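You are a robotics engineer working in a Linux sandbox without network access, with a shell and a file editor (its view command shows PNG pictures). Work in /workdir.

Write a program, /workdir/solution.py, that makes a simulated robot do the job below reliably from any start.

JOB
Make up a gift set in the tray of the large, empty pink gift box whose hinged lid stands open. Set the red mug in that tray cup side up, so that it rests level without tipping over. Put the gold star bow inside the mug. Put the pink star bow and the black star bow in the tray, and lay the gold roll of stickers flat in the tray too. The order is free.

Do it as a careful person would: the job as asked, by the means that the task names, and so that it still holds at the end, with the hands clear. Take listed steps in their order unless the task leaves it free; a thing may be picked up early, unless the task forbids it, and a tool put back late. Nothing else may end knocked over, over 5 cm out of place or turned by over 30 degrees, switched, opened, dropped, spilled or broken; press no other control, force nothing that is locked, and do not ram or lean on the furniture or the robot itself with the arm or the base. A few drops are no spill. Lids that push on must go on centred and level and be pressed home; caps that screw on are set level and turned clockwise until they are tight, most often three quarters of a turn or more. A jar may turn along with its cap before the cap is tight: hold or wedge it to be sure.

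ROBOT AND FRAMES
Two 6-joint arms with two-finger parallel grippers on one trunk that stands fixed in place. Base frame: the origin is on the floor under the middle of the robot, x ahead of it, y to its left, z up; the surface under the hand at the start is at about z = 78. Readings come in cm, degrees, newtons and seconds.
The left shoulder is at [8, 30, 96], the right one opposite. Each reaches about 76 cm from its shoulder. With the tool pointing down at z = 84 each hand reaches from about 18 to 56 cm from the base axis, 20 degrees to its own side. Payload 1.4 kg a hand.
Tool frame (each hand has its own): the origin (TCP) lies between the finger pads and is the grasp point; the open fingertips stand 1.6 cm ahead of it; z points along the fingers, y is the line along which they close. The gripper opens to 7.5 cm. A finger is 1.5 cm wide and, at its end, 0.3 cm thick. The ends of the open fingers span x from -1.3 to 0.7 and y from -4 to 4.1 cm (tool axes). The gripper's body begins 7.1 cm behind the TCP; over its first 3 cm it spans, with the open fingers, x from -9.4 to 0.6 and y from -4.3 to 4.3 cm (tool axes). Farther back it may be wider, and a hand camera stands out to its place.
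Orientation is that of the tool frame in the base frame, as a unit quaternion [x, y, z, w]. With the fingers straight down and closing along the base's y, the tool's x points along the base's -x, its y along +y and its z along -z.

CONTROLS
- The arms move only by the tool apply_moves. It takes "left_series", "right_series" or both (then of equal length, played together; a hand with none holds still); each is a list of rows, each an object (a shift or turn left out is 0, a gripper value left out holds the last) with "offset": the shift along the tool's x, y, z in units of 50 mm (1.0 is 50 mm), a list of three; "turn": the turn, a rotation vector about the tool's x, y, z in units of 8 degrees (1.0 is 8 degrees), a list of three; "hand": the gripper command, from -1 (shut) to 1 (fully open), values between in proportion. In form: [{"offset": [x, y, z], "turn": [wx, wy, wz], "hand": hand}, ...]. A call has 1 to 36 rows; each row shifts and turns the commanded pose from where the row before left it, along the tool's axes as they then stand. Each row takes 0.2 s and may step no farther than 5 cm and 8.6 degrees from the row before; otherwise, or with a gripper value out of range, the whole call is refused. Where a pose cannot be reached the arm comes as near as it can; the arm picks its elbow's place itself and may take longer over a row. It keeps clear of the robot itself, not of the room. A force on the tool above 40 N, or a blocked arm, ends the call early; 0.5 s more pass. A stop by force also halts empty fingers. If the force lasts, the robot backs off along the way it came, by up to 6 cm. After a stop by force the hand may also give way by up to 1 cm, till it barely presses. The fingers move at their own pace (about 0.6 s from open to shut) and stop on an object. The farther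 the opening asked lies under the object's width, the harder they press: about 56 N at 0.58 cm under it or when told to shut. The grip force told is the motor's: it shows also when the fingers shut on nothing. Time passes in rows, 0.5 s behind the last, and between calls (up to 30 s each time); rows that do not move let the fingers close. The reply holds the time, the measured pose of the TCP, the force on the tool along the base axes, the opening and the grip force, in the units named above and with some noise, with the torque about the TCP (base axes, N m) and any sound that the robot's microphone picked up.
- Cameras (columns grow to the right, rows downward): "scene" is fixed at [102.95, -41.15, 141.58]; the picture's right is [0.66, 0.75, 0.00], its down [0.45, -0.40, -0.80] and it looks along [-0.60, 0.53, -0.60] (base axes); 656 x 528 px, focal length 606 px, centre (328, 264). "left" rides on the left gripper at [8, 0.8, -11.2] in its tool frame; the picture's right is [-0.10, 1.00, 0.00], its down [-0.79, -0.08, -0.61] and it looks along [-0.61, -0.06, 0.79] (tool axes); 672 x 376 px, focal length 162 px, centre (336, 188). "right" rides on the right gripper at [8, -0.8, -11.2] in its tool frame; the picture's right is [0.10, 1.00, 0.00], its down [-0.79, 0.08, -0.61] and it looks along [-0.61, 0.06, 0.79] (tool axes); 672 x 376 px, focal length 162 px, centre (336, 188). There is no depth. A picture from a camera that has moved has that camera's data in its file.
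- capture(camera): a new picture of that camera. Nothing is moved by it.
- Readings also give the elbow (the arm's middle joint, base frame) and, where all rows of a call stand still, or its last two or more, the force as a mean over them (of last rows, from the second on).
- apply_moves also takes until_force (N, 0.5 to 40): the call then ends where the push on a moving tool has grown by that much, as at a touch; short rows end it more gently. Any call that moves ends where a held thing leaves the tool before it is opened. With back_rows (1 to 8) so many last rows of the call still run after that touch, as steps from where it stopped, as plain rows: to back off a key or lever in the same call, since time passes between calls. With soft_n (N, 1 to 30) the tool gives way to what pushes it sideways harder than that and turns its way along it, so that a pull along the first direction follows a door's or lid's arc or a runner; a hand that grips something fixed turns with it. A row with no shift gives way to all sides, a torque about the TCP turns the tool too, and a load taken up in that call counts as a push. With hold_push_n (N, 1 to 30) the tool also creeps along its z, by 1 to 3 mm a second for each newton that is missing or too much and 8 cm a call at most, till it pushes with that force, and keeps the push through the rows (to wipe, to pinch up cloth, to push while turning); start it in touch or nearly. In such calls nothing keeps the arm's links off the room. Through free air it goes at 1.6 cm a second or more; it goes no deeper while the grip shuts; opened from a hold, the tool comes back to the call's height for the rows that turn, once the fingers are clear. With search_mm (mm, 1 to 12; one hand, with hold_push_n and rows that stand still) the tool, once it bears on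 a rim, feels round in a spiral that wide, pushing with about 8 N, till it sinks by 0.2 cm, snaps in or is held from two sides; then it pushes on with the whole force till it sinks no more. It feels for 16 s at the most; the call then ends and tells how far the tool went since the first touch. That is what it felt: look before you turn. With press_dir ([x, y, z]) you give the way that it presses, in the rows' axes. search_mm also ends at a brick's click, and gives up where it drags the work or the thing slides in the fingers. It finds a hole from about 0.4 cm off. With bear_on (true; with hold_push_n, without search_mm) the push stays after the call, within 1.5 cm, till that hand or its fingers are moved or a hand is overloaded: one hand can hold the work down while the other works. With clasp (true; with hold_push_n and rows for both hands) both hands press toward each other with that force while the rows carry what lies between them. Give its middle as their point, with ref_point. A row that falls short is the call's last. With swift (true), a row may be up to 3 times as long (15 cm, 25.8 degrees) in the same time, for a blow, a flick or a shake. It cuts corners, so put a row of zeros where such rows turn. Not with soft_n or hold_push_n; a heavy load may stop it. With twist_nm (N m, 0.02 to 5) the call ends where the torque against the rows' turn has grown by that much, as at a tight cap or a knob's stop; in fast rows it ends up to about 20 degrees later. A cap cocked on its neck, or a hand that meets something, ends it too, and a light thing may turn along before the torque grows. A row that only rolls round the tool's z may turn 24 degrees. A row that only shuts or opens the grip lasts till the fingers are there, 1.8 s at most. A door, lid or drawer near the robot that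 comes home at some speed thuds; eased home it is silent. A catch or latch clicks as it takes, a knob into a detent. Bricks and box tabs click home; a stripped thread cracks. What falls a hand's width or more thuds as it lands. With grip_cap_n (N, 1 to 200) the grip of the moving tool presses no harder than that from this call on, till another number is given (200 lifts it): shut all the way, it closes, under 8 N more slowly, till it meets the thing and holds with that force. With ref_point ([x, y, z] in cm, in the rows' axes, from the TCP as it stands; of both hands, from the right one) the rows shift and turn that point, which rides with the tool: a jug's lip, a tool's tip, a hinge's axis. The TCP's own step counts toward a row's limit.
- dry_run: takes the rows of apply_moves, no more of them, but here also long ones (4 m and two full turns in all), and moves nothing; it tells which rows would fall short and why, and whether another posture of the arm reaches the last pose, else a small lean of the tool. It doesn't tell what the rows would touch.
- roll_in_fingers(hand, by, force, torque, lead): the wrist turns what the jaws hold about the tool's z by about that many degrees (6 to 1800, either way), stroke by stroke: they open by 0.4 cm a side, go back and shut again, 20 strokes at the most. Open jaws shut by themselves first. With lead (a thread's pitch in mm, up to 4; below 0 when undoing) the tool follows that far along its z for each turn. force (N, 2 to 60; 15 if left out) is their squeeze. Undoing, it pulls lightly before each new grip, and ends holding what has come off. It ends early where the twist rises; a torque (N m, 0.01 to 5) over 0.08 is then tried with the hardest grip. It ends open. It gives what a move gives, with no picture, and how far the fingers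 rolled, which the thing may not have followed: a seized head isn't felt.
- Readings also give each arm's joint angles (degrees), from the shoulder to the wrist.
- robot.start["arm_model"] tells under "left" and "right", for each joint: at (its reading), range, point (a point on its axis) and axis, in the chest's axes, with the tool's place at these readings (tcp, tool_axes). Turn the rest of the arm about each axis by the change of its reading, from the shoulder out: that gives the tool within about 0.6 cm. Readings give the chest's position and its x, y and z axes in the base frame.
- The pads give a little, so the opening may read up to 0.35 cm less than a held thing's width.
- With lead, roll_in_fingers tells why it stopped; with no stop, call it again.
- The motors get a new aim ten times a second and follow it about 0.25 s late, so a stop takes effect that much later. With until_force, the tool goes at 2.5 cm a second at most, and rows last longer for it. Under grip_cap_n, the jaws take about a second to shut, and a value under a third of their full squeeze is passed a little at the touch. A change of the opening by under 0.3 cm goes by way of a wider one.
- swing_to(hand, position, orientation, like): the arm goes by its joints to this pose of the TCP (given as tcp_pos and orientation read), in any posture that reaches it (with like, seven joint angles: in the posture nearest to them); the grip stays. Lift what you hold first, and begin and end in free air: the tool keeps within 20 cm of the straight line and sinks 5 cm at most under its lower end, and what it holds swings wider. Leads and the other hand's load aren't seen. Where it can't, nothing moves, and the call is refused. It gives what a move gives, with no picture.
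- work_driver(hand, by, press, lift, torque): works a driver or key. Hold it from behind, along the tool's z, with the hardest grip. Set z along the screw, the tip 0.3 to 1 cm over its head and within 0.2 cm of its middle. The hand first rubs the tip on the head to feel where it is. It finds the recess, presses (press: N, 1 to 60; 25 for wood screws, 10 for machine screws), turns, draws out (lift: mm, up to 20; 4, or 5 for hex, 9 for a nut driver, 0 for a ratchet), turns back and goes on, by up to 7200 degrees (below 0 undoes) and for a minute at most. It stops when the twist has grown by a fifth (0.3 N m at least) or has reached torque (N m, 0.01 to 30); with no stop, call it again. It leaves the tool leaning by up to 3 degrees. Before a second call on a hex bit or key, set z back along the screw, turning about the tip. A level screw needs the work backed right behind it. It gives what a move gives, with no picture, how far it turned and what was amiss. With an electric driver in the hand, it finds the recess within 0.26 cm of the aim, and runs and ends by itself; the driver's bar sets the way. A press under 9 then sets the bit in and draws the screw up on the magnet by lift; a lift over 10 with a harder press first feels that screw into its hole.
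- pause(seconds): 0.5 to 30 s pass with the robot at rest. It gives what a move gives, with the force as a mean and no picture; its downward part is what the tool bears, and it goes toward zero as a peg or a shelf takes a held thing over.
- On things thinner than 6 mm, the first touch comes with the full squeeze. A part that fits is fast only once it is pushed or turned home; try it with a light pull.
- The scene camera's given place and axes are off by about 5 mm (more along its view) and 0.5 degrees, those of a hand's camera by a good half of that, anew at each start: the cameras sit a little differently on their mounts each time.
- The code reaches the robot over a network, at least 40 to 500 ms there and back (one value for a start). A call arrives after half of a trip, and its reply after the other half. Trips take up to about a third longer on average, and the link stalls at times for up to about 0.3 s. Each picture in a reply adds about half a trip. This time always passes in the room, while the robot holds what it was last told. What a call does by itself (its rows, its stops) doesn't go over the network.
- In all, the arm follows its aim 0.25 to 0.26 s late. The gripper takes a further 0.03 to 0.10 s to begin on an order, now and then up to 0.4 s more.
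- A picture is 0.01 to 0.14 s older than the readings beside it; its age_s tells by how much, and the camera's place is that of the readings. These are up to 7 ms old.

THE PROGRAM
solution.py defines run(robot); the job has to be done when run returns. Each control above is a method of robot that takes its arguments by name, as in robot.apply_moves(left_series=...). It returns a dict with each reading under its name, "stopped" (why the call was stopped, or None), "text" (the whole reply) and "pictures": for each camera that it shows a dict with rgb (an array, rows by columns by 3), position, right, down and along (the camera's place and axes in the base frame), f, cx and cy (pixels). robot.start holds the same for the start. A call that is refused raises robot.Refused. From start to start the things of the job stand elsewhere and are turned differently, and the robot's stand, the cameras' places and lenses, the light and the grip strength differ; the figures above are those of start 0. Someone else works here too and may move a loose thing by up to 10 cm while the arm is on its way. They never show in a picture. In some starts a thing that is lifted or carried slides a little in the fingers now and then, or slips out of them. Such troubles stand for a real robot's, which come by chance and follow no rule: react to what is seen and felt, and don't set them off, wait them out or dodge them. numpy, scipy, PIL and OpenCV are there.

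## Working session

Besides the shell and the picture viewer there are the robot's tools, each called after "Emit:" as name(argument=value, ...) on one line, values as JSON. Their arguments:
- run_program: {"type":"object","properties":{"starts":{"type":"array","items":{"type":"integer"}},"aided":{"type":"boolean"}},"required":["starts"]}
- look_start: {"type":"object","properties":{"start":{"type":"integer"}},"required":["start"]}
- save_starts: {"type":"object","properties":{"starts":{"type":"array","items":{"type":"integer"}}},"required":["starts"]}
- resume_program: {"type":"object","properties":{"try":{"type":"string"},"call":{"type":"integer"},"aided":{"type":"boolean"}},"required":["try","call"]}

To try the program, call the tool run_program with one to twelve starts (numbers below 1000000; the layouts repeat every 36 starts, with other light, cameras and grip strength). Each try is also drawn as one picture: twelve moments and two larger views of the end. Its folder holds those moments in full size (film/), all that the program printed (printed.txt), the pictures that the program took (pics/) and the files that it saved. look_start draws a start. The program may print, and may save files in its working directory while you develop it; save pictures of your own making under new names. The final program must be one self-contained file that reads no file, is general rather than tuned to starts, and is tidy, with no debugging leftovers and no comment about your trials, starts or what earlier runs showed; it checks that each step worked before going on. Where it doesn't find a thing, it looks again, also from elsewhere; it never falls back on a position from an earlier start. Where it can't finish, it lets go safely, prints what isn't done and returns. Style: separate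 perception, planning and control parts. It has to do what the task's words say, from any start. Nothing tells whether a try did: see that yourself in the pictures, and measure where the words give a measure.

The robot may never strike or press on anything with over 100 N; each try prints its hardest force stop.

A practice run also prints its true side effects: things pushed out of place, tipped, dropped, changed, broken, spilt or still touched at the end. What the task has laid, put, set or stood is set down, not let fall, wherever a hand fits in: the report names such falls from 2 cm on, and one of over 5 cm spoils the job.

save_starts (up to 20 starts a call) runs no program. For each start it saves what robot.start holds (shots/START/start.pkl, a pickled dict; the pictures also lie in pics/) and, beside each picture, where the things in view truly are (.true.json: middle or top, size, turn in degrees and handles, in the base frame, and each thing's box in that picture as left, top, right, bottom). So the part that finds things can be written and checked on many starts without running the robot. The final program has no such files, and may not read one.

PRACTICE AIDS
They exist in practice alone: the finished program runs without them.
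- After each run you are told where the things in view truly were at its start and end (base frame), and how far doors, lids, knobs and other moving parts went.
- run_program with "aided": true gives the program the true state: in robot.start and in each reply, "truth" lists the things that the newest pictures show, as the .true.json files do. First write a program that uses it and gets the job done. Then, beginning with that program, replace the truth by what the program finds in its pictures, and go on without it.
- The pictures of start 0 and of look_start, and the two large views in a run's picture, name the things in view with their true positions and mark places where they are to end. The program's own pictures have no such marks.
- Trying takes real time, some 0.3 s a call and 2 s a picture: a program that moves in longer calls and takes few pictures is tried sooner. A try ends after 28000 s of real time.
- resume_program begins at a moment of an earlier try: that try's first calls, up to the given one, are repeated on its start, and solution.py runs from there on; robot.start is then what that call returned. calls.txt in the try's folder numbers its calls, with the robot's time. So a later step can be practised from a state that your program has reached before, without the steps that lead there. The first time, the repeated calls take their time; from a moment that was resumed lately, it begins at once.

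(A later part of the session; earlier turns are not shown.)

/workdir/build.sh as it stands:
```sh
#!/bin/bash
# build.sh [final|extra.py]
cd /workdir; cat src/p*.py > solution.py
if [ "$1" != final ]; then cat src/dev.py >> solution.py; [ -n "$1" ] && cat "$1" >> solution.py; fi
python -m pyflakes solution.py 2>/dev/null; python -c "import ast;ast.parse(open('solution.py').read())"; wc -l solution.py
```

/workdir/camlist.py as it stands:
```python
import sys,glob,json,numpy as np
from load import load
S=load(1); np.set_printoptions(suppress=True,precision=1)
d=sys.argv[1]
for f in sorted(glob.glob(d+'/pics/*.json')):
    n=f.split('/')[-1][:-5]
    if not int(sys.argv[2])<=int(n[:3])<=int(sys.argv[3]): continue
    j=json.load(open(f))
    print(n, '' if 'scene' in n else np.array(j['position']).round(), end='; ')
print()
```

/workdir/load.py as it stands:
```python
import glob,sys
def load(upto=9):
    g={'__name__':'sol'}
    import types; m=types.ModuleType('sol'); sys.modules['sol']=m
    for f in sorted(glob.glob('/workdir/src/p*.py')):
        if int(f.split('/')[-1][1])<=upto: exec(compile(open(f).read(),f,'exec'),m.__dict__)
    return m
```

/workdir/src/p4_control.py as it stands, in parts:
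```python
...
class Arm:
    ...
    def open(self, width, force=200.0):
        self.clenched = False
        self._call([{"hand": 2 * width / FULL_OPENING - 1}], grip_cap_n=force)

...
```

View /workdir/v/inmug.png

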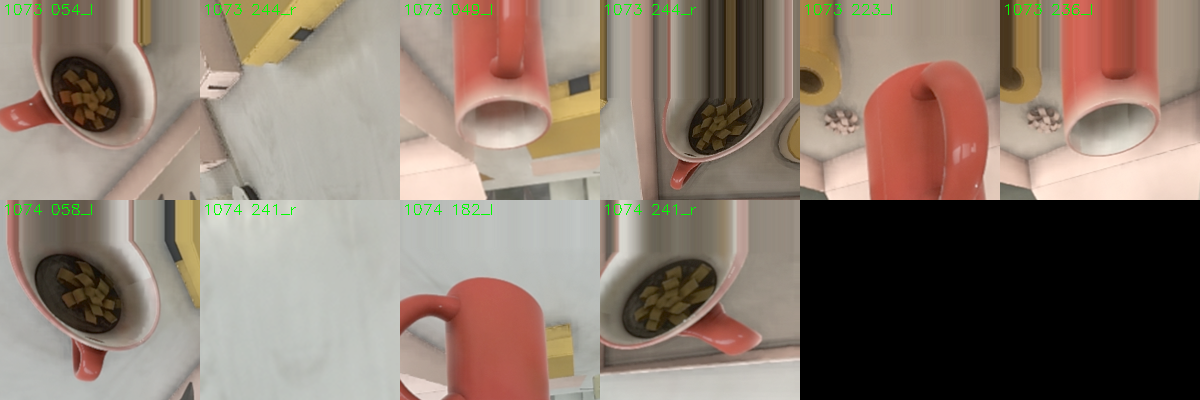

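Emit:
run_program(starts=[1084,1085,1086,1087,1088,1089,1090,1091,1092,1093,1094,1095])

```text
start 1084: the program ran to its end; ended at 235 s after 181 calls; force stops 0; side effects: none; picture: runs/064_start1084/film.png
truly, at the start (base frame, cm): mug middle [67.0, -20.1, 82.7], turned 64.0 degrees; pink large magnetic gift box tray top [51.6, -57.3, 78.2], turned -137.0 degrees; star bow middle [64.1, 3.0, 78.9], turned -150.0 degrees; star bow middle [58.0, -26.6, 78.9], turned -50.0 degrees; star bow middle [37.7, -14.2, 78.9], turned -1.0 degrees; seal sticker roll middle [26.7, -44.5, 79.5], turned 52.0 degrees; black rag middle [34.9, -32.1, 78.2]; cord offcut middle [17.6, -48.7, 78.2]; large magnetic gift box middle [51.6, -57.3, 81.5], turned -137.0 degrees
truly, at the end (base frame, cm): mug middle [49.9, -65.2, 83.0], turned 22.0 degrees; pink large magnetic gift box tray top [51.6, -57.3, 78.2], turned -137.0 degrees; star bow middle [48.5, -65.7, 79.9], turned 149.0 degrees; star bow middle [55.8, -47.7, 79.2], turned -93.0 degrees; star bow middle [49.0, -53.5, 79.2], turned -78.0 degrees; seal sticker roll middle [40.7, -58.1, 79.8], turned 29.0 degrees; cord offcut middle [17.6, -48.7, 78.2]; large magnetic gift box middle [51.6, -57.3, 81.5], turned -137.0 degrees; black rag middle [34.9, -32.1, 78.2]; pink large magnetic gift box lid middle [65.8, -72.5, 96.8], turned to 125.0 degrees (shut 0.0, open 125.0); pink large magnetic gift box ribbon tab middle [68.2, -75.0, 106.4], turned to -124.6 degrees (shut -150.0, open 150.0)
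truly, parts that move: pink large magnetic gift box lid turns from 0 (shut) to 125 (open) degrees: 125 at the start, 125 to 125 on the way, 125 at the end; pink large magnetic gift box ribbon tab turns from -150 (shut) to 150 (open) degrees: -124.6 at the start, -124.6 to -124.6 on the way, -124.6 at the end; gold magnetic gift box lid turns from 0 (shut) to 125 (open) degrees: -0 at the start, -0 to -0 on the way, -0 at the end; pink sliding gift box ribbon tab turns from -150 (shut) to 150 (open) degrees: -0 at the start, -0 to -0 on the way, -0 at the end; pink sliding gift box drawer slides from 0 (shut) to 100 (open) mm: -0 at the start, -0 to -0 on the way, -0 at the end; gold magnetic gift box ribbon tab turns from -150 (shut) to 150 (open) degrees: 0 at the start, 0 to 0 on the way, 0 at the end
The gift set is made up.

start 1085: the program ran to its end; ended at 278 s after 174 calls; force stops 0; side effects: none; picture: runs/064_start1085/film.png
truly, at the start (base frame, cm): mug middle [64.1, 25.0, 82.7], turned -157.0 degrees; pink large magnetic gift box tray top [67.0, -9.0, 78.2], turned -92.0 degrees; star bow middle [37.1, 35.7, 78.9], turned 104.0 degrees; star bow middle [46.6, 15.8, 78.9], turned -68.0 degrees; star bow middle [36.1, 21.6, 78.9], turned 96.0 degrees; seal sticker roll middle [45.7, -21.5, 79.5], turned 176.0 degrees; cord offcut middle [36.9, -27.0, 78.2]; black rag middle [37.4, -3.0, 78.2]; large magnetic gift box middle [67.0, -9.0, 81.5], turned -92.0 degrees; ribbon spool middle [58.0, 59.0, 79.4], turned -164.0 degrees; gold magnetic gift box ribbon tab middle [75.8, 25.0, 79.3], turned to 0.0 degrees (shut -150.0, open 150.0); gold magnetic gift box lid middle [80.8, 25.0, 82.9], turned to -0.0 degrees (shut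 0.0, open 125.0); magnetic gift box middle [82.0, 25.0, 80.5], turned -90.0 degrees
truly, at the end (base frame, cm): mug middle [62.6, 0.2, 83.0], turned -164.0 degrees; pink large magnetic gift box tray top [67.0, -9.0, 78.2], turned -92.0 degrees; star bow middle [64.4, 0.8, 79.9], turned 101.0 degrees; star bow middle [73.2, -18.4, 79.2], turned -106.0 degrees; star bow middle [62.0, -18.2, 79.2], turned 47.0 degrees; seal sticker roll middle [61.4, -8.7, 79.8], turned 166.0 degrees; cord offcut middle [36.9, -27.0, 78.2]
truly, parts that move: gold magnetic gift box ribbon tab turns from -150 (shut) to 150 (open) degrees: 0 at the start, 0 to 0 on the way, 0 at the end; gold magnetic gift box lid turns from 0 (shut) to 125 (open) degrees: -0 at the start, -0 to -0 on the way, -0 at the end; pink sliding gift box ribbon tab turns from -150 (shut) to 150 (open) degrees: -0 at the start, -0 to -0 on the way, -0 at the end; pink large magnetic gift box lid turns from 0 (shut) to 125 (open) degrees: 125 at the start, 125 to 125 on the way, 125 at the end; pink sliding gift box drawer slides from 0 (shut) to 100 (open) mm: -0 at the start, -0 to -0 on the way, -0 at the end; pink large magnetic gift box ribbon tab turns from -150 (shut) to 150 (open) degrees: -124.6 at the start, -124.6 to -124.6 on the way, -124.6 at the end; pink magnetic gift box lid turns from 0 (shut) to 125 (open) degrees: -0 at the start, -0 to -0 on the way, -0 at the end; pink magnetic gift box ribbon tab turns from -150 (shut) to 150 (open) degrees: 0 at the start, 0 to 0 on the way, 0 at the end
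The gift set is made up.

start 1086: the program ran to its end; ended at 295 s after 180 calls; force stops 0; side effects: none; picture: runs/064_start1086/film.png
truly, at the start (base frame, cm): mug middle [57.4, 20.8, 82.7], turned 98.0 degrees; pink large magnetic gift box tray top [67.0, -14.0, 78.2], turned -92.0 degrees; star bow middle [37.9, 36.8, 78.9], turned 97.0 degrees; star bow middle [47.1, 4.7, 78.9], turned 83.0 degrees; star bow middle [22.6, 24.6, 79.0], turned -58.0 degrees; seal sticker roll middle [26.3, -24.4, 79.5], turned -122.0 degrees; cord offcut middle [36.9, -32.0, 78.2]; black rag middle [37.4, -8.0, 78.2]; ribbon spool middle [58.0, 54.0, 79.4], turned -164.0 degrees; large magnetic gift box middle [67.0, -14.0, 81.5], turned -92.0 degrees; gold magnetic gift box ribbon tab middle [75.8, 20.0, 79.3], turned to 0.0 degrees (shut -150.0, open 150.0); pink sliding gift box ribbon tab middle [78.4, 44.0, 80.3], turned to -0.0 degrees (shut -150.0, open 150.0); gold magnetic gift box lid middle [80.8, 20.0, 82.9], turned to -0.0 degrees (shut 0.0, open 125.0); sliding gift box middle [56.0, 70.0, 80.2], turned -180.0 degrees; magnetic gift box middle [82.0, 20.0, 80.5], turned -90.0 degrees
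truly, at the end (base frame, cm): mug middle [62.5, -2.4, 83.0], turned 23.0 degrees; pink large magnetic gift box tray top [67.0, -14.0, 78.2], turned -92.0 degrees; star bow middle [72.9, -23.6, 79.2], turned 50.0 degrees; star bow middle [63.0, -23.2, 79.2], turned 176.0 degrees; seal sticker roll middle [62.9, -13.8, 79.8], turned -180.0 degrees; cord offcut middle [36.9, -32.0, 78.2]; ribbon spool middle [58.0, 54.0, 79.4], turned -164.0 degrees
truly, parts that move: gold magnetic gift box ribbon tab turns from -150 (shut) to 150 (open) degrees: 0 at the start, 0 to 0 on the way, 0 at the end; pink sliding gift box ribbon tab turns from -150 (shut) to 150 (open) degrees: -0 at the start, -0 to -0 on the way, -0 at the end; gold magnetic gift box lid turns from 0 (shut) to 125 (open) degrees: -0 at the start, -0 to -0 on the way, -0 at the end; pink magnetic gift box ribbon tab turns from -150 (shut) to 150 (open) degrees: 0 at the start, 0 to 0 on the way, 0 at the end; pink sliding gift box drawer slides from 0 (shut) to 100 (open) mm: -0 at the start, -0 to -0 on the way, -0 at the end; pink magnetic gift box lid turns from 0 (shut) to 125 (open) degrees: -0 at the start, -0 to -0 on the way, -0 at the end; pink large magnetic gift box lid turns from 0 (shut) to 125 (open) degrees: 125 at the start, 125 to 125 on the way, 125 at the end; pink large magnetic gift box ribbon tab turns from -150 (shut) to 150 (open) degrees: -124.6 at the start, -124.6 to -124.6 on the way, -124.6 at the end
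Setback: the black star bow needs another grasp
The gift set is made up.

start 1087: the program ran to its end; ended at 311 s after 224 calls; force stops 0; side effects: none; picture: runs/064_start1087/film.png
truly, at the start (base frame, cm): mug middle [61.1, 20.3, 82.7], turned -104.0 degrees; pink large magnetic gift box tray top [72.0, -9.0, 78.2], turned -92.0 degrees; star bow middle [49.9, 38.1, 78.9], turned -76.0 degrees; star bow middle [44.2, 27.1, 78.9], turned 60.0 degrees; star bow middle [33.2, 15.2, 78.9], turned 108.0 degrees; seal sticker roll middle [51.6, -17.6, 79.5], turned 124.0 degrees; cord offcut middle [41.9, -27.0, 78.2]; black rag middle [42.4, -3.0, 78.2]; ribbon spool middle [63.0, 59.0, 79.4], turned -164.0 degrees; large magnetic gift box middle [72.0, -9.0, 81.5], turned -92.0 degrees; gold magnetic gift box ribbon tab middle [80.8, 25.0, 79.3], turned to 0.0 degrees (shut -150.0, open 150.0)
truly, at the end (base frame, cm): mug middle [65.7, 0.4, 83.0], turned -112.0 degrees; pink large magnetic gift box tray top [72.0, -9.0, 78.2], turned -92.0 degrees; star bow middle [66.1, 2.4, 79.9], turned -88.0 degrees; star bow middle [70.1, -7.0, 79.2], turned -18.0 degrees; star bow middle [66.3, -12.5, 79.2], turned 46.0 degrees; seal sticker roll middle [69.3, -19.1, 79.8], turned 119.0 degrees; ribbon spool middle [63.0, 59.0, 79.4], turned -164.0 degrees; cord offcut middle [41.9, -27.0, 78.2]
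truly, parts that move: gold magnetic gift box ribbon tab turns from -150 (shut) to 150 (open) degrees: 0 at the start, 0 to 0 on the way, 0 at the end; gold magnetic gift box lid turns from 0 (shut) to 125 (open) degrees: -0 at the start, -0 to -0 on the way, -0 at the end; pink magnetic gift box ribbon tab turns from -150 (shut) to 150 (open) degrees: 0 at the start, 0 to 0 on the way, 0 at the end; pink sliding gift box drawer slides from 0 (shut) to 100 (open) mm: -0 at the start, -0 to -0 on the way, -0 at the end; pink sliding gift box ribbon tab turns from -150 (shut) to 150 (open) degrees: -0 at the start, -0 to -0 on the way, -0 at the end; pink large magnetic gift box lid turns from 0 (shut) to 125 (open) degrees: 125 at the start, 125 to 125 on the way, 125 at the end; pink large magnetic gift box ribbon tab turns from -150 (shut) to 150 (open) degrees: -124.6 at the start, -124.6 to -124.6 on the way, -124.6 at the end
Setback: the red mug has slid in the fingers
The gift set is made up.

start 1088: the program ran to its end; ended at 932 s after 439 calls; force stops 0; side effects: none; picture: runs/064_start1088/film.png
truly, at the start (base frame, cm): mug middle [52.1, 15.5, 82.7], turned -65.0 degrees; pink large magnetic gift box tray top [62.0, -14.0, 78.2], turned -92.0 degrees; star bow middle [29.6, 29.4, 78.9], turned -9.0 degrees; star bow middle [30.2, 12.8, 78.9], turned -113.0 degrees; star bow middle [18.8, 14.3, 78.9], turned -105.0 degrees; seal sticker roll middle [29.9, -23.7, 79.5], turned -167.0 degrees; cord offcut middle [31.9, -32.0, 78.2]; black rag middle [32.4, -8.0, 78.2]; ribbon spool middle [53.0, 54.0, 79.4], turned -164.0 degrees; large magnetic gift box middle [62.0, -14.0, 81.5], turned -92.0 degrees; gold magnetic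 gift box ribbon tab middle [70.8, 20.0, 79.3], turned to 0.0 degrees (shut -150.0, open 150.0); pink sliding gift box ribbon tab middle [73.4, 44.0, 80.3], turned to -0.0 degrees (shut -150.0, open 150.0); gold magnetic gift box lid middle [75.8, 20.0, 82.9], turned to -0.0 degrees (shut 0.0, open 125.0); magnetic gift box middle [77.0, 20.0, 80.5], turned -90.0 degrees; sliding gift box middle [51.0, 70.0, 80.2], turned -180.0 degrees; pink sliding gift box drawer middle [80.8, 44.0, 79.8], slid to -0.0 (shut 0.0, open 10.0)
truly, at the end (base frame, cm): mug middle [57.4, -3.9, 83.0], turned -33.0 degrees; pink large magnetic gift box tray top [62.0, -14.0, 78.2], turned -92.0 degrees; star bow middle [56.3, -2.8, 79.9], turned 48.0 degrees; star bow middle [66.7, -14.5, 79.2], turned -159.0 degrees; star bow middle [18.6, 12.2, 80.4], turned -168.0 degrees; seal sticker roll middle [55.0, -13.4, 79.8], turned 139.0 degrees; ribbon spool middle [53.0, 54.0, 79.4], turned -164.0 degrees; sliding gift box middle [51.0, 70.0, 80.2], turned -180.0 degrees; cord offcut middle [31.9, -32.0, 78.2]; pink magnetic gift box ribbon tab middle [63.3, 68.0, 79.6], turned to 0.0 degrees (shut -150.0, open 150.0); smoothing block middle [51.0, 87.0, 79.1], turned -100.0 degrees; pink magnetic gift box lid middle [69.6, 68.0, 83.9], turned to -0.0 degrees (shut 0.0, open 125.0); magnetic gift box middle [71.0, 68.0, 81.0], turned -90.0 degrees
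truly, parts that move: gold magnetic gift box ribbon tab turns from -150 (shut) to 150 (open) degrees: 0 at the start, 0 to 0 on the way, 0 at the end; pink sliding gift box ribbon tab turns from -150 (shut) to 150 (open) degrees: -0 at the start, -0 to -0 on the way, -0 at the end; gold magnetic gift box lid turns from 0 (shut) to 125 (open) degrees: -0 at the start, -0 to -0 on the way, -0 at the end; pink sliding gift box drawer slides from 0 (shut) to 100 (open) mm: -0 at the start, -0 to -0 on the way, -0 at the end; pink magnetic gift box ribbon tab turns from -150 (shut) to 150 (open) degrees: 0 at the start, 0 to 0 on the way, 0 at the end; pink magnetic gift box lid turns from 0 (shut) to 125 (open) degrees: -0 at the start, -0 to -0 on the way, -0 at the end; pink large magnetic gift box lid turns from 0 (shut) to 125 (open) degrees: 125 at the start, 125 to 125 on the way, 125 at the end; pink large magnetic gift box ribbon tab turns from -150 (shut) to 150 (open) degrees: -124.6 at the start, -124.6 to -124.6 on the way, -124.6 at the end
Setback: the fingers did not get the black star bow
Setback: the fingers did not get the black star bow
Setback: the fingers did not get the black star bow
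Not done: black star bow

start 1089: the program ran to its end; ended at 307 s after 210 calls; force stops 0; side effects: none; picture: runs/064_start1089/film.png
truly, at the start (base frame, cm): mug middle [68.2, 11.4, 82.7], turned -12.0 degrees; pink large magnetic gift box tray top [77.0, -24.0, 78.2], turned -92.0 degrees; star bow middle [48.2, 26.7, 78.9], turned -3.0 degrees; star bow middle [47.2, 1.4, 78.9], turned 101.0 degrees; star bow middle [35.8, 20.6, 78.9], turned 178.0 degrees; seal sticker roll middle [49.4, -32.3, 79.5], turned -128.0 degrees; cord offcut middle [46.9, -42.0, 78.2]; black rag middle [47.4, -18.0, 78.2]; ribbon spool middle [68.0, 44.0, 79.4], turned -164.0 degrees; large magnetic gift box middle [77.0, -24.0, 81.5], turned -92.0 degrees; sliding gift box middle [66.0, 60.0, 80.2], turned -180.0 degrees
truly, at the end (base frame, cm): mug middle [73.4, -13.7, 83.0], turned -13.0 degrees; pink large magnetic gift box tray top [77.0, -24.0, 78.2], turned -92.0 degrees; star bow middle [74.2, -34.6, 79.2], turned 60.0 degrees; star bow middle [69.1, -28.6, 79.2], turned 118.0 degrees; seal sticker roll middle [72.7, -22.6, 79.8], turned -117.0 degrees; cord offcut middle [46.9, -42.0, 78.2]; sliding gift box middle [66.0, 60.0, 80.2], turned -180.0 degrees; ribbon spool middle [68.0, 44.0, 79.4], turned -164.0 degrees; black rag middle [47.4, -18.0, 78.2]; smoothing block middle [66.0, 77.0, 79.1], turned -100.0 degrees
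truly, parts that move: gold magnetic gift box ribbon tab turns from -150 (shut) to 150 (open) degrees: 0 at the start, 0 to 0 on the way, 0 at the end; pink sliding gift box ribbon tab turns from -150 (shut) to 150 (open) degrees: -0 at the start, -0 to -0 on the way, -0 at the end; pink magnetic gift box ribbon tab turns from -150 (shut) to 150 (open) degrees: 0 at the start, 0 to 0 on the way, 0 at the end; gold magnetic gift box lid turns from 0 (shut) to 125 (open) degrees: -0 at the start, -0 to -0 on the way, -0 at the end; pink sliding gift box drawer slides from 0 (shut) to 100 (open) mm: -0 at the start, -0 to -0 on the way, -0 at the end; pink large magnetic gift box lid turns from 0 (shut) to 125 (open) degrees: 125 at the start, 125 to 125 on the way, 125 at the end; pink magnetic gift box lid turns from 0 (shut) to 125 (open) degrees: -0 at the start, -0 to -0 on the way, -0 at the end; pink large magnetic gift box ribbon tab turns from -150 (shut) to 150 (open) degrees: -124.6 at the start, -124.8 to -124.6 on the way, -124.8 at the end
The gift set is made up.

start 1090: the program ran to its end; ended at 275 s after 190 calls; force stops 0; side effects: none; picture: runs/064_start1090/film.png
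truly, at the start (base frame, cm): mug middle [50.5, 24.7, 82.7], turned 77.0 degrees; pink large magnetic gift box tray top [67.0, -4.0, 78.2], turned -92.0 degrees; star bow middle [38.1, 39.8, 78.9], turned -115.0 degrees; star bow middle [38.4, 18.8, 78.9], turned 27.0 degrees; star bow middle [27.9, 28.4, 78.9], turned -162.0 degrees; seal sticker roll middle [47.4, -26.4, 79.5], turned -105.0 degrees; cord offcut middle [36.9, -22.0, 78.2]; black rag middle [37.4, 2.0, 78.2]; gold magnetic gift box ribbon tab middle [75.8, 30.0, 79.3], turned to 0.0 degrees (shut -150.0, open 150.0); large magnetic gift box middle [67.0, -4.0, 81.5], turned -92.0 degrees; ribbon spool middle [58.0, 64.0, 79.4], turned -164.0 degrees; gold magnetic gift box lid middle [80.8, 30.0, 82.9], turned to -0.0 degrees (shut 0.0, open 125.0); magnetic gift box middle [82.0, 30.0, 80.5], turned -90.0 degrees
truly, at the end (base frame, cm): mug middle [62.2, 7.7, 83.0], turned 29.0 degrees; pink large magnetic gift box tray top [67.0, -4.0, 78.2], turned -92.0 degrees; star bow middle [60.4, 7.2, 79.9], turned 179.0 degrees; star bow middle [64.2, -13.2, 79.2], turned -34.0 degrees; star bow middle [73.3, -12.0, 79.2], turned 144.0 degrees; seal sticker roll middle [63.0, -4.0, 79.8], turned -105.0 degrees; cord offcut middle [36.9, -22.0, 78.2]
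truly, parts that move: gold magnetic gift box ribbon tab turns from -150 (shut) to 150 (open) degrees: 0 at the start, 0 to 0 on the way, 0 at the end; gold magnetic gift box lid turns from 0 (shut) to 125 (open) degrees: -0 at the start, -0 to -0 on the way, -0 at the end; pink sliding gift box ribbon tab turns from -150 (shut) to 150 (open) degrees: -0 at the start, -0 to -0 on the way, -0 at the end; pink sliding gift box drawer slides from 0 (shut) to 100 (open) mm: -0 at the start, -0 to -0 on the way, -0 at the end; pink large magnetic gift box lid turns from 0 (shut) to 125 (open) degrees: 125 at the start, 125 to 125 on the way, 125 at the end; pink large magnetic gift box ribbon tab turns from -150 (shut) to 150 (open) degrees: -124.6 at the start, -124.6 to -124.6 on the way, -124.6 at the end
Setback: the gold star bow is not where it was
The gift set is made up.

start 1091: the program ran to its end; ended at 285 s after 173 calls; force stops 0; side effects: none; picture: runs/064_start1091/film.png
truly, at the start (base frame, cm): mug middle [62.8, 17.2, 82.7], turned -45.0 degrees; pink large magnetic gift box tray top [67.0, -14.0, 78.2], turned -92.0 degrees; star bow middle [47.4, 21.8, 78.9], turned 42.0 degrees; star bow middle [27.5, 19.8, 78.9], turned -134.0 degrees; star bow middle [38.5, 20.0, 78.9], turned 78.0 degrees; seal sticker roll middle [40.3, -26.4, 79.5], turned -82.0 degrees; cord offcut middle [36.9, -32.0, 78.2]; black rag middle [37.4, -8.0, 78.2]; ribbon spool middle [58.0, 54.0, 79.4], turned -164.0 degrees; large magnetic gift box middle [67.0, -14.0, 81.5], turned -92.0 degrees; gold magnetic gift box ribbon tab middle [75.8, 20.0, 79.3], turned to 0.0 degrees (shut -150.0, open 150.0); gold magnetic gift box lid middle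 [80.8, 20.0, 82.9], turned to -0.0 degrees (shut 0.0, open 125.0); sliding gift box middle [56.0, 70.0, 80.2], turned -180.0 degrees; magnetic gift box middle [82.0, 20.0, 80.5], turned -90.0 degrees
truly, at the end (base frame, cm): mug middle [61.7, -4.5, 83.0], turned -56.0 degrees; pink large magnetic gift box tray top [67.0, -14.0, 78.2], turned -92.0 degrees; star bow middle [61.1, -23.1, 79.2], turned 164.0 degrees; star bow middle [62.4, -14.8, 79.2], turned 37.0 degrees; seal sticker roll middle [73.2, -21.4, 79.8], turned -100.0 degrees; cord offcut middle [36.9, -32.0, 78.2]; ribbon spool middle [58.0, 54.0, 79.4], turned -164.0 degrees; sliding gift box middle [56.0, 70.0, 80.2], turned -180.0 degrees
truly, parts that move: gold magnetic gift box ribbon tab turns from -150 (shut) to 150 (open) degrees: 0 at the start, 0 to 0 on the way, 0 at the end; gold magnetic gift box lid turns from 0 (shut) to 125 (open) degrees: -0 at the start, -0 to -0 on the way, -0 at the end; pink sliding gift box ribbon tab turns from -150 (shut) to 150 (open) degrees: -0 at the start, -0 to -0 on the way, -0 at the end; pink sliding gift box drawer slides from 0 (shut) to 100 (open) mm: -0 at the start, -0 to -0 on the way, -0 at the end; pink large magnetic gift box lid turns from 0 (shut) to 125 (open) degrees: 125 at the start, 125 to 125 on the way, 125 at the end; pink large magnetic gift box ribbon tab turns from -150 (shut) to 150 (open) degrees: -124.6 at the start, -124.6 to -124.6 on the way, -124.6 at the end; pink magnetic gift box lid turns from 0 (shut) to 125 (open) degrees: -0 at the start, -0 to -0 on the way, -0 at the end; pink magnetic gift box ribbon tab turns from -150 (shut) to 150 (open) degrees: 0 at the start, 0 to 0 on the way, 0 at the end
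The gift set is made up.

start 1092: the program ran to its end; ended at 262 s after 169 calls; force stops 0; side effects: none; picture: runs/064_start1092/film.png
truly, at the start (base frame, cm): mug middle [68.3, 22.1, 82.7], turned 56.0 degrees; pink large magnetic gift box tray top [72.0, -9.0, 78.2], turned -92.0 degrees; star bow middle [54.2, 19.2, 78.9], turned 138.0 degrees; star bow middle [44.2, 14.9, 78.9], turned 74.0 degrees; star bow middle [36.6, 28.1, 78.9], turned -101.0 degrees; seal sticker roll middle [49.2, -19.9, 79.5], turned -91.0 degrees; cord offcut middle [41.9, -27.0, 78.2]; black rag middle [42.4, -3.0, 78.2]; ribbon spool middle [63.0, 59.0, 79.4], turned -164.0 degrees; large magnetic gift box middle [72.0, -9.0, 81.5], turned -92.0 degrees; gold magnetic gift box ribbon tab middle [80.8, 25.0, 79.3], turned to 0.0 degrees (shut -150.0, open 150.0)
truly, at the end (base frame, cm): mug middle [67.4, 2.6, 83.0], turned 26.0 degrees; pink large magnetic gift box tray top [72.0, -9.0, 78.2], turned -92.0 degrees; star bow middle [65.4, 2.0, 79.9], turned 112.0 degrees; star bow middle [68.8, -19.7, 79.2], turned 13.0 degrees; star bow middle [64.1, -13.7, 79.2], turned -168.0 degrees; seal sticker roll middle [67.9, -7.6, 79.8], turned -64.0 degrees; cord offcut middle [41.9, -27.0, 78.2]; ribbon spool middle [63.0, 59.0, 79.4], turned -164.0 degrees; sliding gift box middle [61.0, 75.0, 80.2], turned -180.0 degrees
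truly, parts that move: gold magnetic gift box ribbon tab turns from -150 (shut) to 150 (open) degrees: 0 at the start, 0 to 0 on the way, 0 at the end; gold magnetic gift box lid turns from 0 (shut) to 125 (open) degrees: -0 at the start, -0 to -0 on the way, -0 at the end; pink sliding gift box ribbon tab turns from -150 (shut) to 150 (open) degrees: -0 at the start, -0 to -0 on the way, -0 at the end; pink sliding gift box drawer slides from 0 (shut) to 100 (open) mm: -0 at the start, -0 to -0 on the way, -0 at the end; pink large magnetic gift box lid turns from 0 (shut) to 125 (open) degrees: 125 at the start, 125 to 125 on the way, 125 at the end; pink large magnetic gift box ribbon tab turns from -150 (shut) to 150 (open) degrees: -124.6 at the start, -124.6 to -124.6 on the way, -124.6 at the end
The gift set is made up.

start 1093: the program ran to its end; ended at 286 s after 183 calls; force stops 0; side effects: none; picture: runs/064_start1093/film.png
truly, at the start (base frame, cm): mug middle [67.9, 24.7, 82.7], turned -39.0 degrees; pink large magnetic gift box tray top [72.0, -9.0, 78.2], turned -92.0 degrees; star bow middle [42.4, 39.0, 78.9], turned 179.0 degrees; star bow middle [47.7, 21.9, 78.9], turned -19.0 degrees; star bow middle [27.8, 13.5, 78.9], turned 113.0 degrees; seal sticker roll middle [42.2, -20.9, 79.5], turned 147.0 degrees; cord offcut middle [41.9, -27.0, 78.2]; black rag middle [42.4, -3.0, 78.2]; ribbon spool middle [63.0, 59.0, 79.4], turned -164.0 degrees; large magnetic gift box middle [72.0, -9.0, 81.5], turned -92.0 degrees; gold magnetic gift box ribbon tab middle [80.8, 25.0, 79.3], turned to 0.0 degrees (shut -150.0, open 150.0)
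truly, at the end (base frame, cm): mug middle [68.1, 1.3, 83.0], turned -13.0 degrees; pink large magnetic gift box tray top [72.0, -9.0, 78.2], turned -92.0 degrees; star bow middle [66.4, 1.3, 79.9], turned -173.0 degrees; star bow middle [69.8, -19.7, 79.2], turned -79.0 degrees; star bow middle [64.9, -14.0, 79.2], turned 45.0 degrees; seal sticker roll middle [68.2, -7.5, 79.8], turned 155.0 degrees; cord offcut middle [41.9, -27.0, 78.2]; ribbon spool middle [63.0, 59.0, 79.4], turned -164.0 degrees; sliding gift box middle [61.0, 75.0, 80.2], turned -180.0 degrees
truly, parts that move: gold magnetic gift box ribbon tab turns from -150 (shut) to 150 (open) degrees: 0 at the start, 0 to 0 on the way, 0 at the end; pink sliding gift box ribbon tab turns from -150 (shut) to 150 (open) degrees: -0 at the start, -0 to -0 on the way, -0 at the end; gold magnetic gift box lid turns from 0 (shut) to 125 (open) degrees: -0 at the start, -0 to -0 on the way, -0 at the end; pink sliding gift box drawer slides from 0 (shut) to 100 (open) mm: -0 at the start, -0 to -0 on the way, -0 at the end; pink large magnetic gift box lid turns from 0 (shut) to 125 (open) degrees: 125 at the start, 125 to 125 on the way, 125 at the end; pink large magnetic gift box ribbon tab turns from -150 (shut) to 150 (open) degrees: -124.6 at the start, -124.7 to -124.6 on the way, -124.7 at the end
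The gift set is made up.

start 1094: the program ran to its end; ended at 302 s after 211 calls; force stops 0; side effects: none; picture: runs/064_start1094/film.png
truly, at the start (base frame, cm): mug middle [72.9, 5.5, 82.7], turned 170.0 degrees; pink large magnetic gift box tray top [72.0, -19.0, 78.2], turned -92.0 degrees; star bow middle [49.3, 24.2, 78.9], turned 54.0 degrees; star bow middle [43.1, 13.6, 78.9], turned 102.0 degrees; star bow middle [33.8, 22.5, 78.9], turned -106.0 degrees; seal sticker roll middle [53.4, -40.2, 79.5], turned 17.0 degrees; cord offcut middle [41.9, -37.0, 78.2]; black rag middle [42.4, -13.0, 78.2]; ribbon spool middle [63.0, 49.0, 79.4], turned -164.0 degrees; large magnetic gift box middle [72.0, -19.0, 81.5], turned -92.0 degrees; sliding gift box middle [61.0, 65.0, 80.2], turned -180.0 degrees
truly, at the end (base frame, cm): mug middle [72.4, -22.5, 83.0], turned 66.0 degrees; pink large magnetic gift box tray top [72.0, -19.0, 78.2], turned -92.0 degrees; star bow middle [64.1, -29.6, 79.2], turned 55.0 degrees; star bow middle [67.6, -16.6, 79.2], turned -176.0 degrees; seal sticker roll middle [68.5, -9.0, 79.8], turned 27.0 degrees; cord offcut middle [41.9, -37.0, 78.2]; sliding gift box middle [61.0, 65.0, 80.2], turned -180.0 degrees; ribbon spool middle [63.0, 49.0, 79.4], turned -164.0 degrees
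truly, parts that move: gold magnetic gift box lid turns from 0 (shut) to 125 (open) degrees: -0 at the start, -0 to -0 on the way, -0 at the end; gold magnetic gift box ribbon tab turns from -150 (shut) to 150 (open) degrees: 0 at the start, 0 to 0 on the way, 0 at the end; pink sliding gift box ribbon tab turns from -150 (shut) to 150 (open) degrees: -0 at the start, -0 to -0 on the way, -0 at the end; pink sliding gift box drawer slides from 0 (shut) to 100 (open) mm: -0 at the start, -0 to -0 on the way, -0 at the end; pink large magnetic gift box lid turns from 0 (shut) to 125 (open) degrees: 125 at the start, 125 to 125 on the way, 125 at the end; pink large magnetic gift box ribbon tab turns from -150 (shut) to 150 (open) degrees: -124.6 at the start, -124.6 to -124.6 on the way, -124.6 at the end
The gift set is made up.

start 1095: the program ran to its end; ended at 317 s after 185 calls; force stops 0; side effects: none; picture: runs/064_start1095/film.png
truly, at the start (base frame, cm): mug middle [73.2, -15.2, 82.7], turned 154.0 degrees; star bow middle [51.9, 4.3, 78.9], turned -41.0 degrees; star bow middle [55.9, -16.9, 78.9], turned 94.0 degrees; star bow middle [36.9, -23.7, 78.9], turned 21.0 degrees; seal sticker roll middle [47.6, -52.0, 79.5], turned -65.0 degrees; black rag middle [47.4, -38.0, 78.2]; sliding gift box middle [66.0, 40.0, 80.2], turned -180.0 degrees; ribbon spool middle [68.0, 24.0, 79.4], turned -164.0 degrees; cord offcut middle [46.9, -62.0, 78.2]; smoothing block middle [66.0, 57.0, 79.1], turned -100.0 degrees; pink magnetic gift box ribbon tab middle [78.3, 38.0, 79.6], turned to 0.0 degrees (shut -150.0, open 150.0); large magnetic gift box middle [77.0, -44.0, 81.5], turned -92.0 degrees
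truly, at the end (base frame, cm): mug middle [69.4, -52.9, 83.0], turned 119.0 degrees; star bow middle [70.1, -54.4, 79.9], turned -89.0 degrees; star bow middle [71.0, -37.3, 79.2], turned 71.0 degrees; star bow middle [74.8, -31.8, 79.2], turned 28.0 degrees; seal sticker roll middle [72.7, -45.2, 79.8], turned -72.0 degrees; cord offcut middle [46.9, -62.0, 78.2]; black rag middle [47.4, -38.0, 78.2]; smoothing block middle [66.0, 57.0, 79.1], turned -100.0 degrees; sliding gift box middle [66.0, 40.0, 80.2], turned -180.0 degrees
truly, parts that move: pink magnetic gift box ribbon tab turns from -150 (shut) to 150 (open) degrees: 0 at the start, 0 to 0 on the way, 0 at the end; gold magnetic gift box ribbon tab turns from -150 (shut) to 150 (open) degrees: 0 at the start, 0 to 0 on the way, 0 at the end; pink sliding gift box ribbon tab turns from -150 (shut) to 150 (open) degrees: -0 at the start, -0 to -0 on the way, -0 at the end; gold magnetic gift box lid turns from 0 (shut) to 125 (open) degrees: -0 at the start, -0 to -0 on the way, -0 at the end; pink large magnetic gift box lid turns from 0 (shut) to 125 (open) degrees: 125 at the start, 125 to 125 on the way, 125 at the end; pink sliding gift box drawer slides from 0 (shut) to 100 (open) mm: -0 at the start, -0 to -0 on the way, -0 at the end; pink large magnetic gift box ribbon tab turns from -150 (shut) to 150 (open) degrees: -124.6 at the start, -124.6 to -124.6 on the way, -124.6 at the end
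Setback: the gold star bow is not where it was
The gift set is made up.
```

View /workdir/runs/064_start1088/film.png

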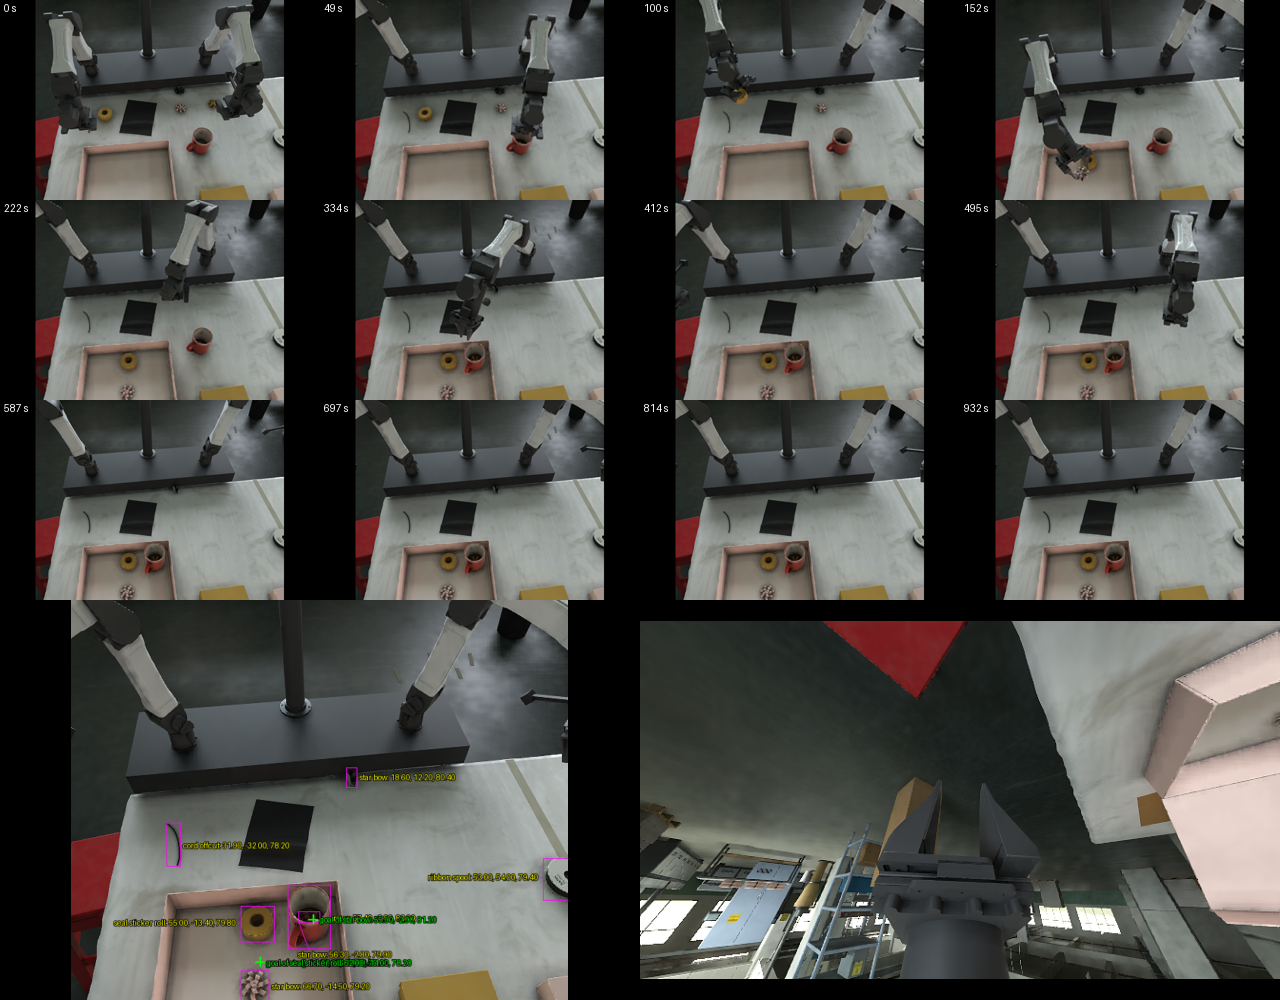

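```bash
cd /workdir && python3 camlist.py runs/064_start1088 90 300; echo; ls -d runs/*start*  | sed 's/.*\/\([0-9]*\)_start\([0-9]*\).*/\1 \2/' | awk '$2%36==8' | tr '\n' ';'; cat rs.sh; head -40 replay.py
```

```text
091_right [29. -1. 97.]; 093_right [29. -1. 89.]; 107_right [ 53. -24.  94.]; 118_right [ 53. -24.  95.]; 119_scene ; 124_right [ 12.  10. 102.]; 127_right [13. 10. 96.]; 139_scene ; 147_left [ 16.  14. 105.]; 149_left [16. 14. 97.]; 159_scene ; 166_right [ 13.   8. 104.]; 168_right [13.  9. 96.]; 178_scene ; 186_left [43. 27. 95.]; 189_left [42. 27. 93.]; 201_left [41. 27. 96.]; 206_left [43.  3. 99.]; 219_left [ 44.   2. 100.]; 220_scene ; 223_scene ; 228_scene ; 233_left [ 28.  26. 108.]; 236_left [ 20.  13. 108.]; 240_left [ 26.  41. 108.]; 243_left [ 40.  22. 105.]; 246_left [ 28.   2. 106.]; 250_left [ 38.  46. 106.]; 255_right [ 29. -26. 109.]; 258_right [ 20. -12. 109.]; 262_right [ 27. -41. 109.]; 265_right [ 41. -20. 107.]; 270_right [ 28.  -1. 107.]; 274_right [ 39. -46. 106.]; 278_scene ; 283_scene ; 288_left [ 28.  26. 108.]; 291_left [ 20.  13. 108.]; 294_left [ 26.  41. 108.]; 298_left [ 41.  22. 105.]; 

013 8;028 188;033 260;034 260;036 404;049 1016;059 1052;064 1088;# rescue summary: rs.sh 054 712 776 ...
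r=$1; shift; for s in "$@"; do echo "== $s"; awk '/INJECT|left the tool|slipped out/{f=1} f' runs/${r}_start$s/log.txt | awk '/truth/{if (match($0,/mug\[[^]]*\](tilt[0-9]+ yaw[-0-9.]+)?/)) t=substr($0,RSTART,RLENGTH)} /^(PICK|PRINT|GOLD|SEARCH|Trace|INSPECT)/{if ($1=="PICK"||$1=="SEARCH"||$1=="INSPECT") print $0, t; else print}' | grep -v "injected" | sed -E 's/ +/ /g; s/\[ /[/g; s/\. /  /g; s/\.\]/]/g; s/ +/ /g; s/hold \[[^]]*\] //' | cut -c1-150 | uniq | head -${N:-14}; done
import pickle, sys, numpy as np, json, glob
from load import load
from PIL import Image
S=load(9); np.set_printoptions(suppress=True,linewidth=200,precision=2)
def states(run):
    d=glob.glob(f'runs/{run}*')[0]
    return d, pickle.load(open(d+'/states.pkl','rb'))
def build(blob):
    s=pickle.loads(blob); W=S.World(); P=lambda d: S.Pose(d['p'],d['R'])
    W.box=s['box'] and P(s['box']); W.things={k:P(v) for k,v in s['things'].items()}; W.handle=s['handle']; W.held=s['held']; W.bow_let_go=s['bow_let_go']; W.bow_seen_in_mug=s['bow_seen']
    W.fallen=s.get('fallen') and P(s['fallen']); W.mug_left_at=s.get('left_at')
    if s.get('clutter') is not None: W.clutter=s['clutter'].astype(np.float32)/255
    else: W.clutter[:]=0
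    A={}
    for side,a in s['arms'].items():
        arm=S.Arm.__new__(S.Arm); arm.side=side; arm.read=P(a['read']); arm.command=arm.read; arm.opening=a['opening']; arm.told_mount=P(a['told'])
        arm.calibration=S.Calibration(side,P(a['mount']),a['twist'],a['shift'],a['known']); arm.mount_fitted=a['fitted']; A[side]=arm
    grip=s['grip'] and P(s['grip'])
    return W,A,grip
def at(run,n,after=True):
    d,st=states(run)
    for e in st:
        if e[0]==n: return d,e,build(e[3] if after else e[2])
def pic_file(d,n,side):
    st=pickle.load(open(d+'/states.pkl','rb'))
    if n==0: return f'{d}/pics/000_{side}.png'
    k=[e[0] for e in st if e[0]>0].index(n)
    return [f for f in sorted(glob.glob(f'{d}/pics/*.png'),key=lambda f:int(f.split('/')[-1].split('_')[0])) if '/000_' not in f][k]
def picture(d,n,side):
    f=pic_file(d,n,side); c=json.load(open(f[:-4]+'.json'))
    c['rgb']=np.array(Image.open(f).convert('RGB')); return c
```

```bash
cd /workdir && python3 - <<'E'
import cv2,numpy as np,json
d='runs/064_start1088/pics/'
ims=[]
for n in ['124_right','127_right','147_left','149_left','166_right','168_right']:
    im=cv2.imread(d+n+'.png'); j=json.load(open(d+n+'.json'))
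    l=np.array([j['right'],j['down'],j['along']])@(np.array([18.8,14.3,78.9])-np.array(j['position'])); u=np.array([j['cx'],j['cy']])+j['f']*l[:2]/l[2]
    im=(255*(im/255.)**0.7).astype(np.uint8)
    cv2.drawMarker(im,tuple(int(x) for x in u),(0,255,0),0,6)
    im=im[:300,126:546]; cv2.putText(im,n,(3,16),0,0.6,(0,255,0),1); ims.append(im)
sc=[]
for n in ['119_scene','139_scene','159_scene','178_scene']:
    im=cv2.imread(d+n+'.png'); j=json.load(open(d+n+'.json'))
    l=np.array([j['right'],j['down'],j['along']])@(np.array([18.8,14.3,78.9])-np.array(j['position'])); u=np.array([j['cx'],j['cy']])+j['f']*l[:2]/l[2]
    t=cv2.resize(cv2.getRectSubPix(im,(70,50),tuple(map(float,u))),(315,225),interpolation=cv2.INTER_CUBIC); sc.append((255*(t/255.)**0.6).astype(np.uint8))
cv2.imwrite('v/m1088.png',np.vstack([np.hstack(ims[0::2]),np.hstack(ims[1::2]),np.hstack(sc)]))
E
sed -n 90,125p runs/064_start1088/calls.txt | tr '\n' ';'; ./build.sh
```

```text
90 159.4 s apply_moves;91 160.7 s apply_moves;92 161.8 s apply_moves;93 163.2 s apply_moves;94 164.9 s apply_moves;95 166.9 s apply_moves;96 167.3 s capture;97 168.2 s capture;98 171.4 s apply_moves;99 176.7 s apply_moves;100 177.9 s swing_to;101 178.3 s capture;102 179.8 s apply_moves;103 181.6 s apply_moves;104 182.0 s capture;105 183.6 s apply_moves;106 184.7 s apply_moves;107 186.1 s apply_moves;108 187.2 s apply_moves;109 188.4 s apply_moves;110 192.4 s apply_moves;111 193.6 s apply_moves;112 195.0 s apply_moves;113 197.7 s apply_moves;114 198.1 s capture;115 201.3 s swing_to;116 207.0 s apply_moves;117 208.3 s swing_to;118 209.8 s apply_moves;119 213.7 s apply_moves;120 214.8 s swing_to;121 215.3 s capture;122 217.4 s apply_moves;123 217.8 s capture;124 219.3 s apply_moves;125 220.5 s apply_moves;2607 solution.py
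```

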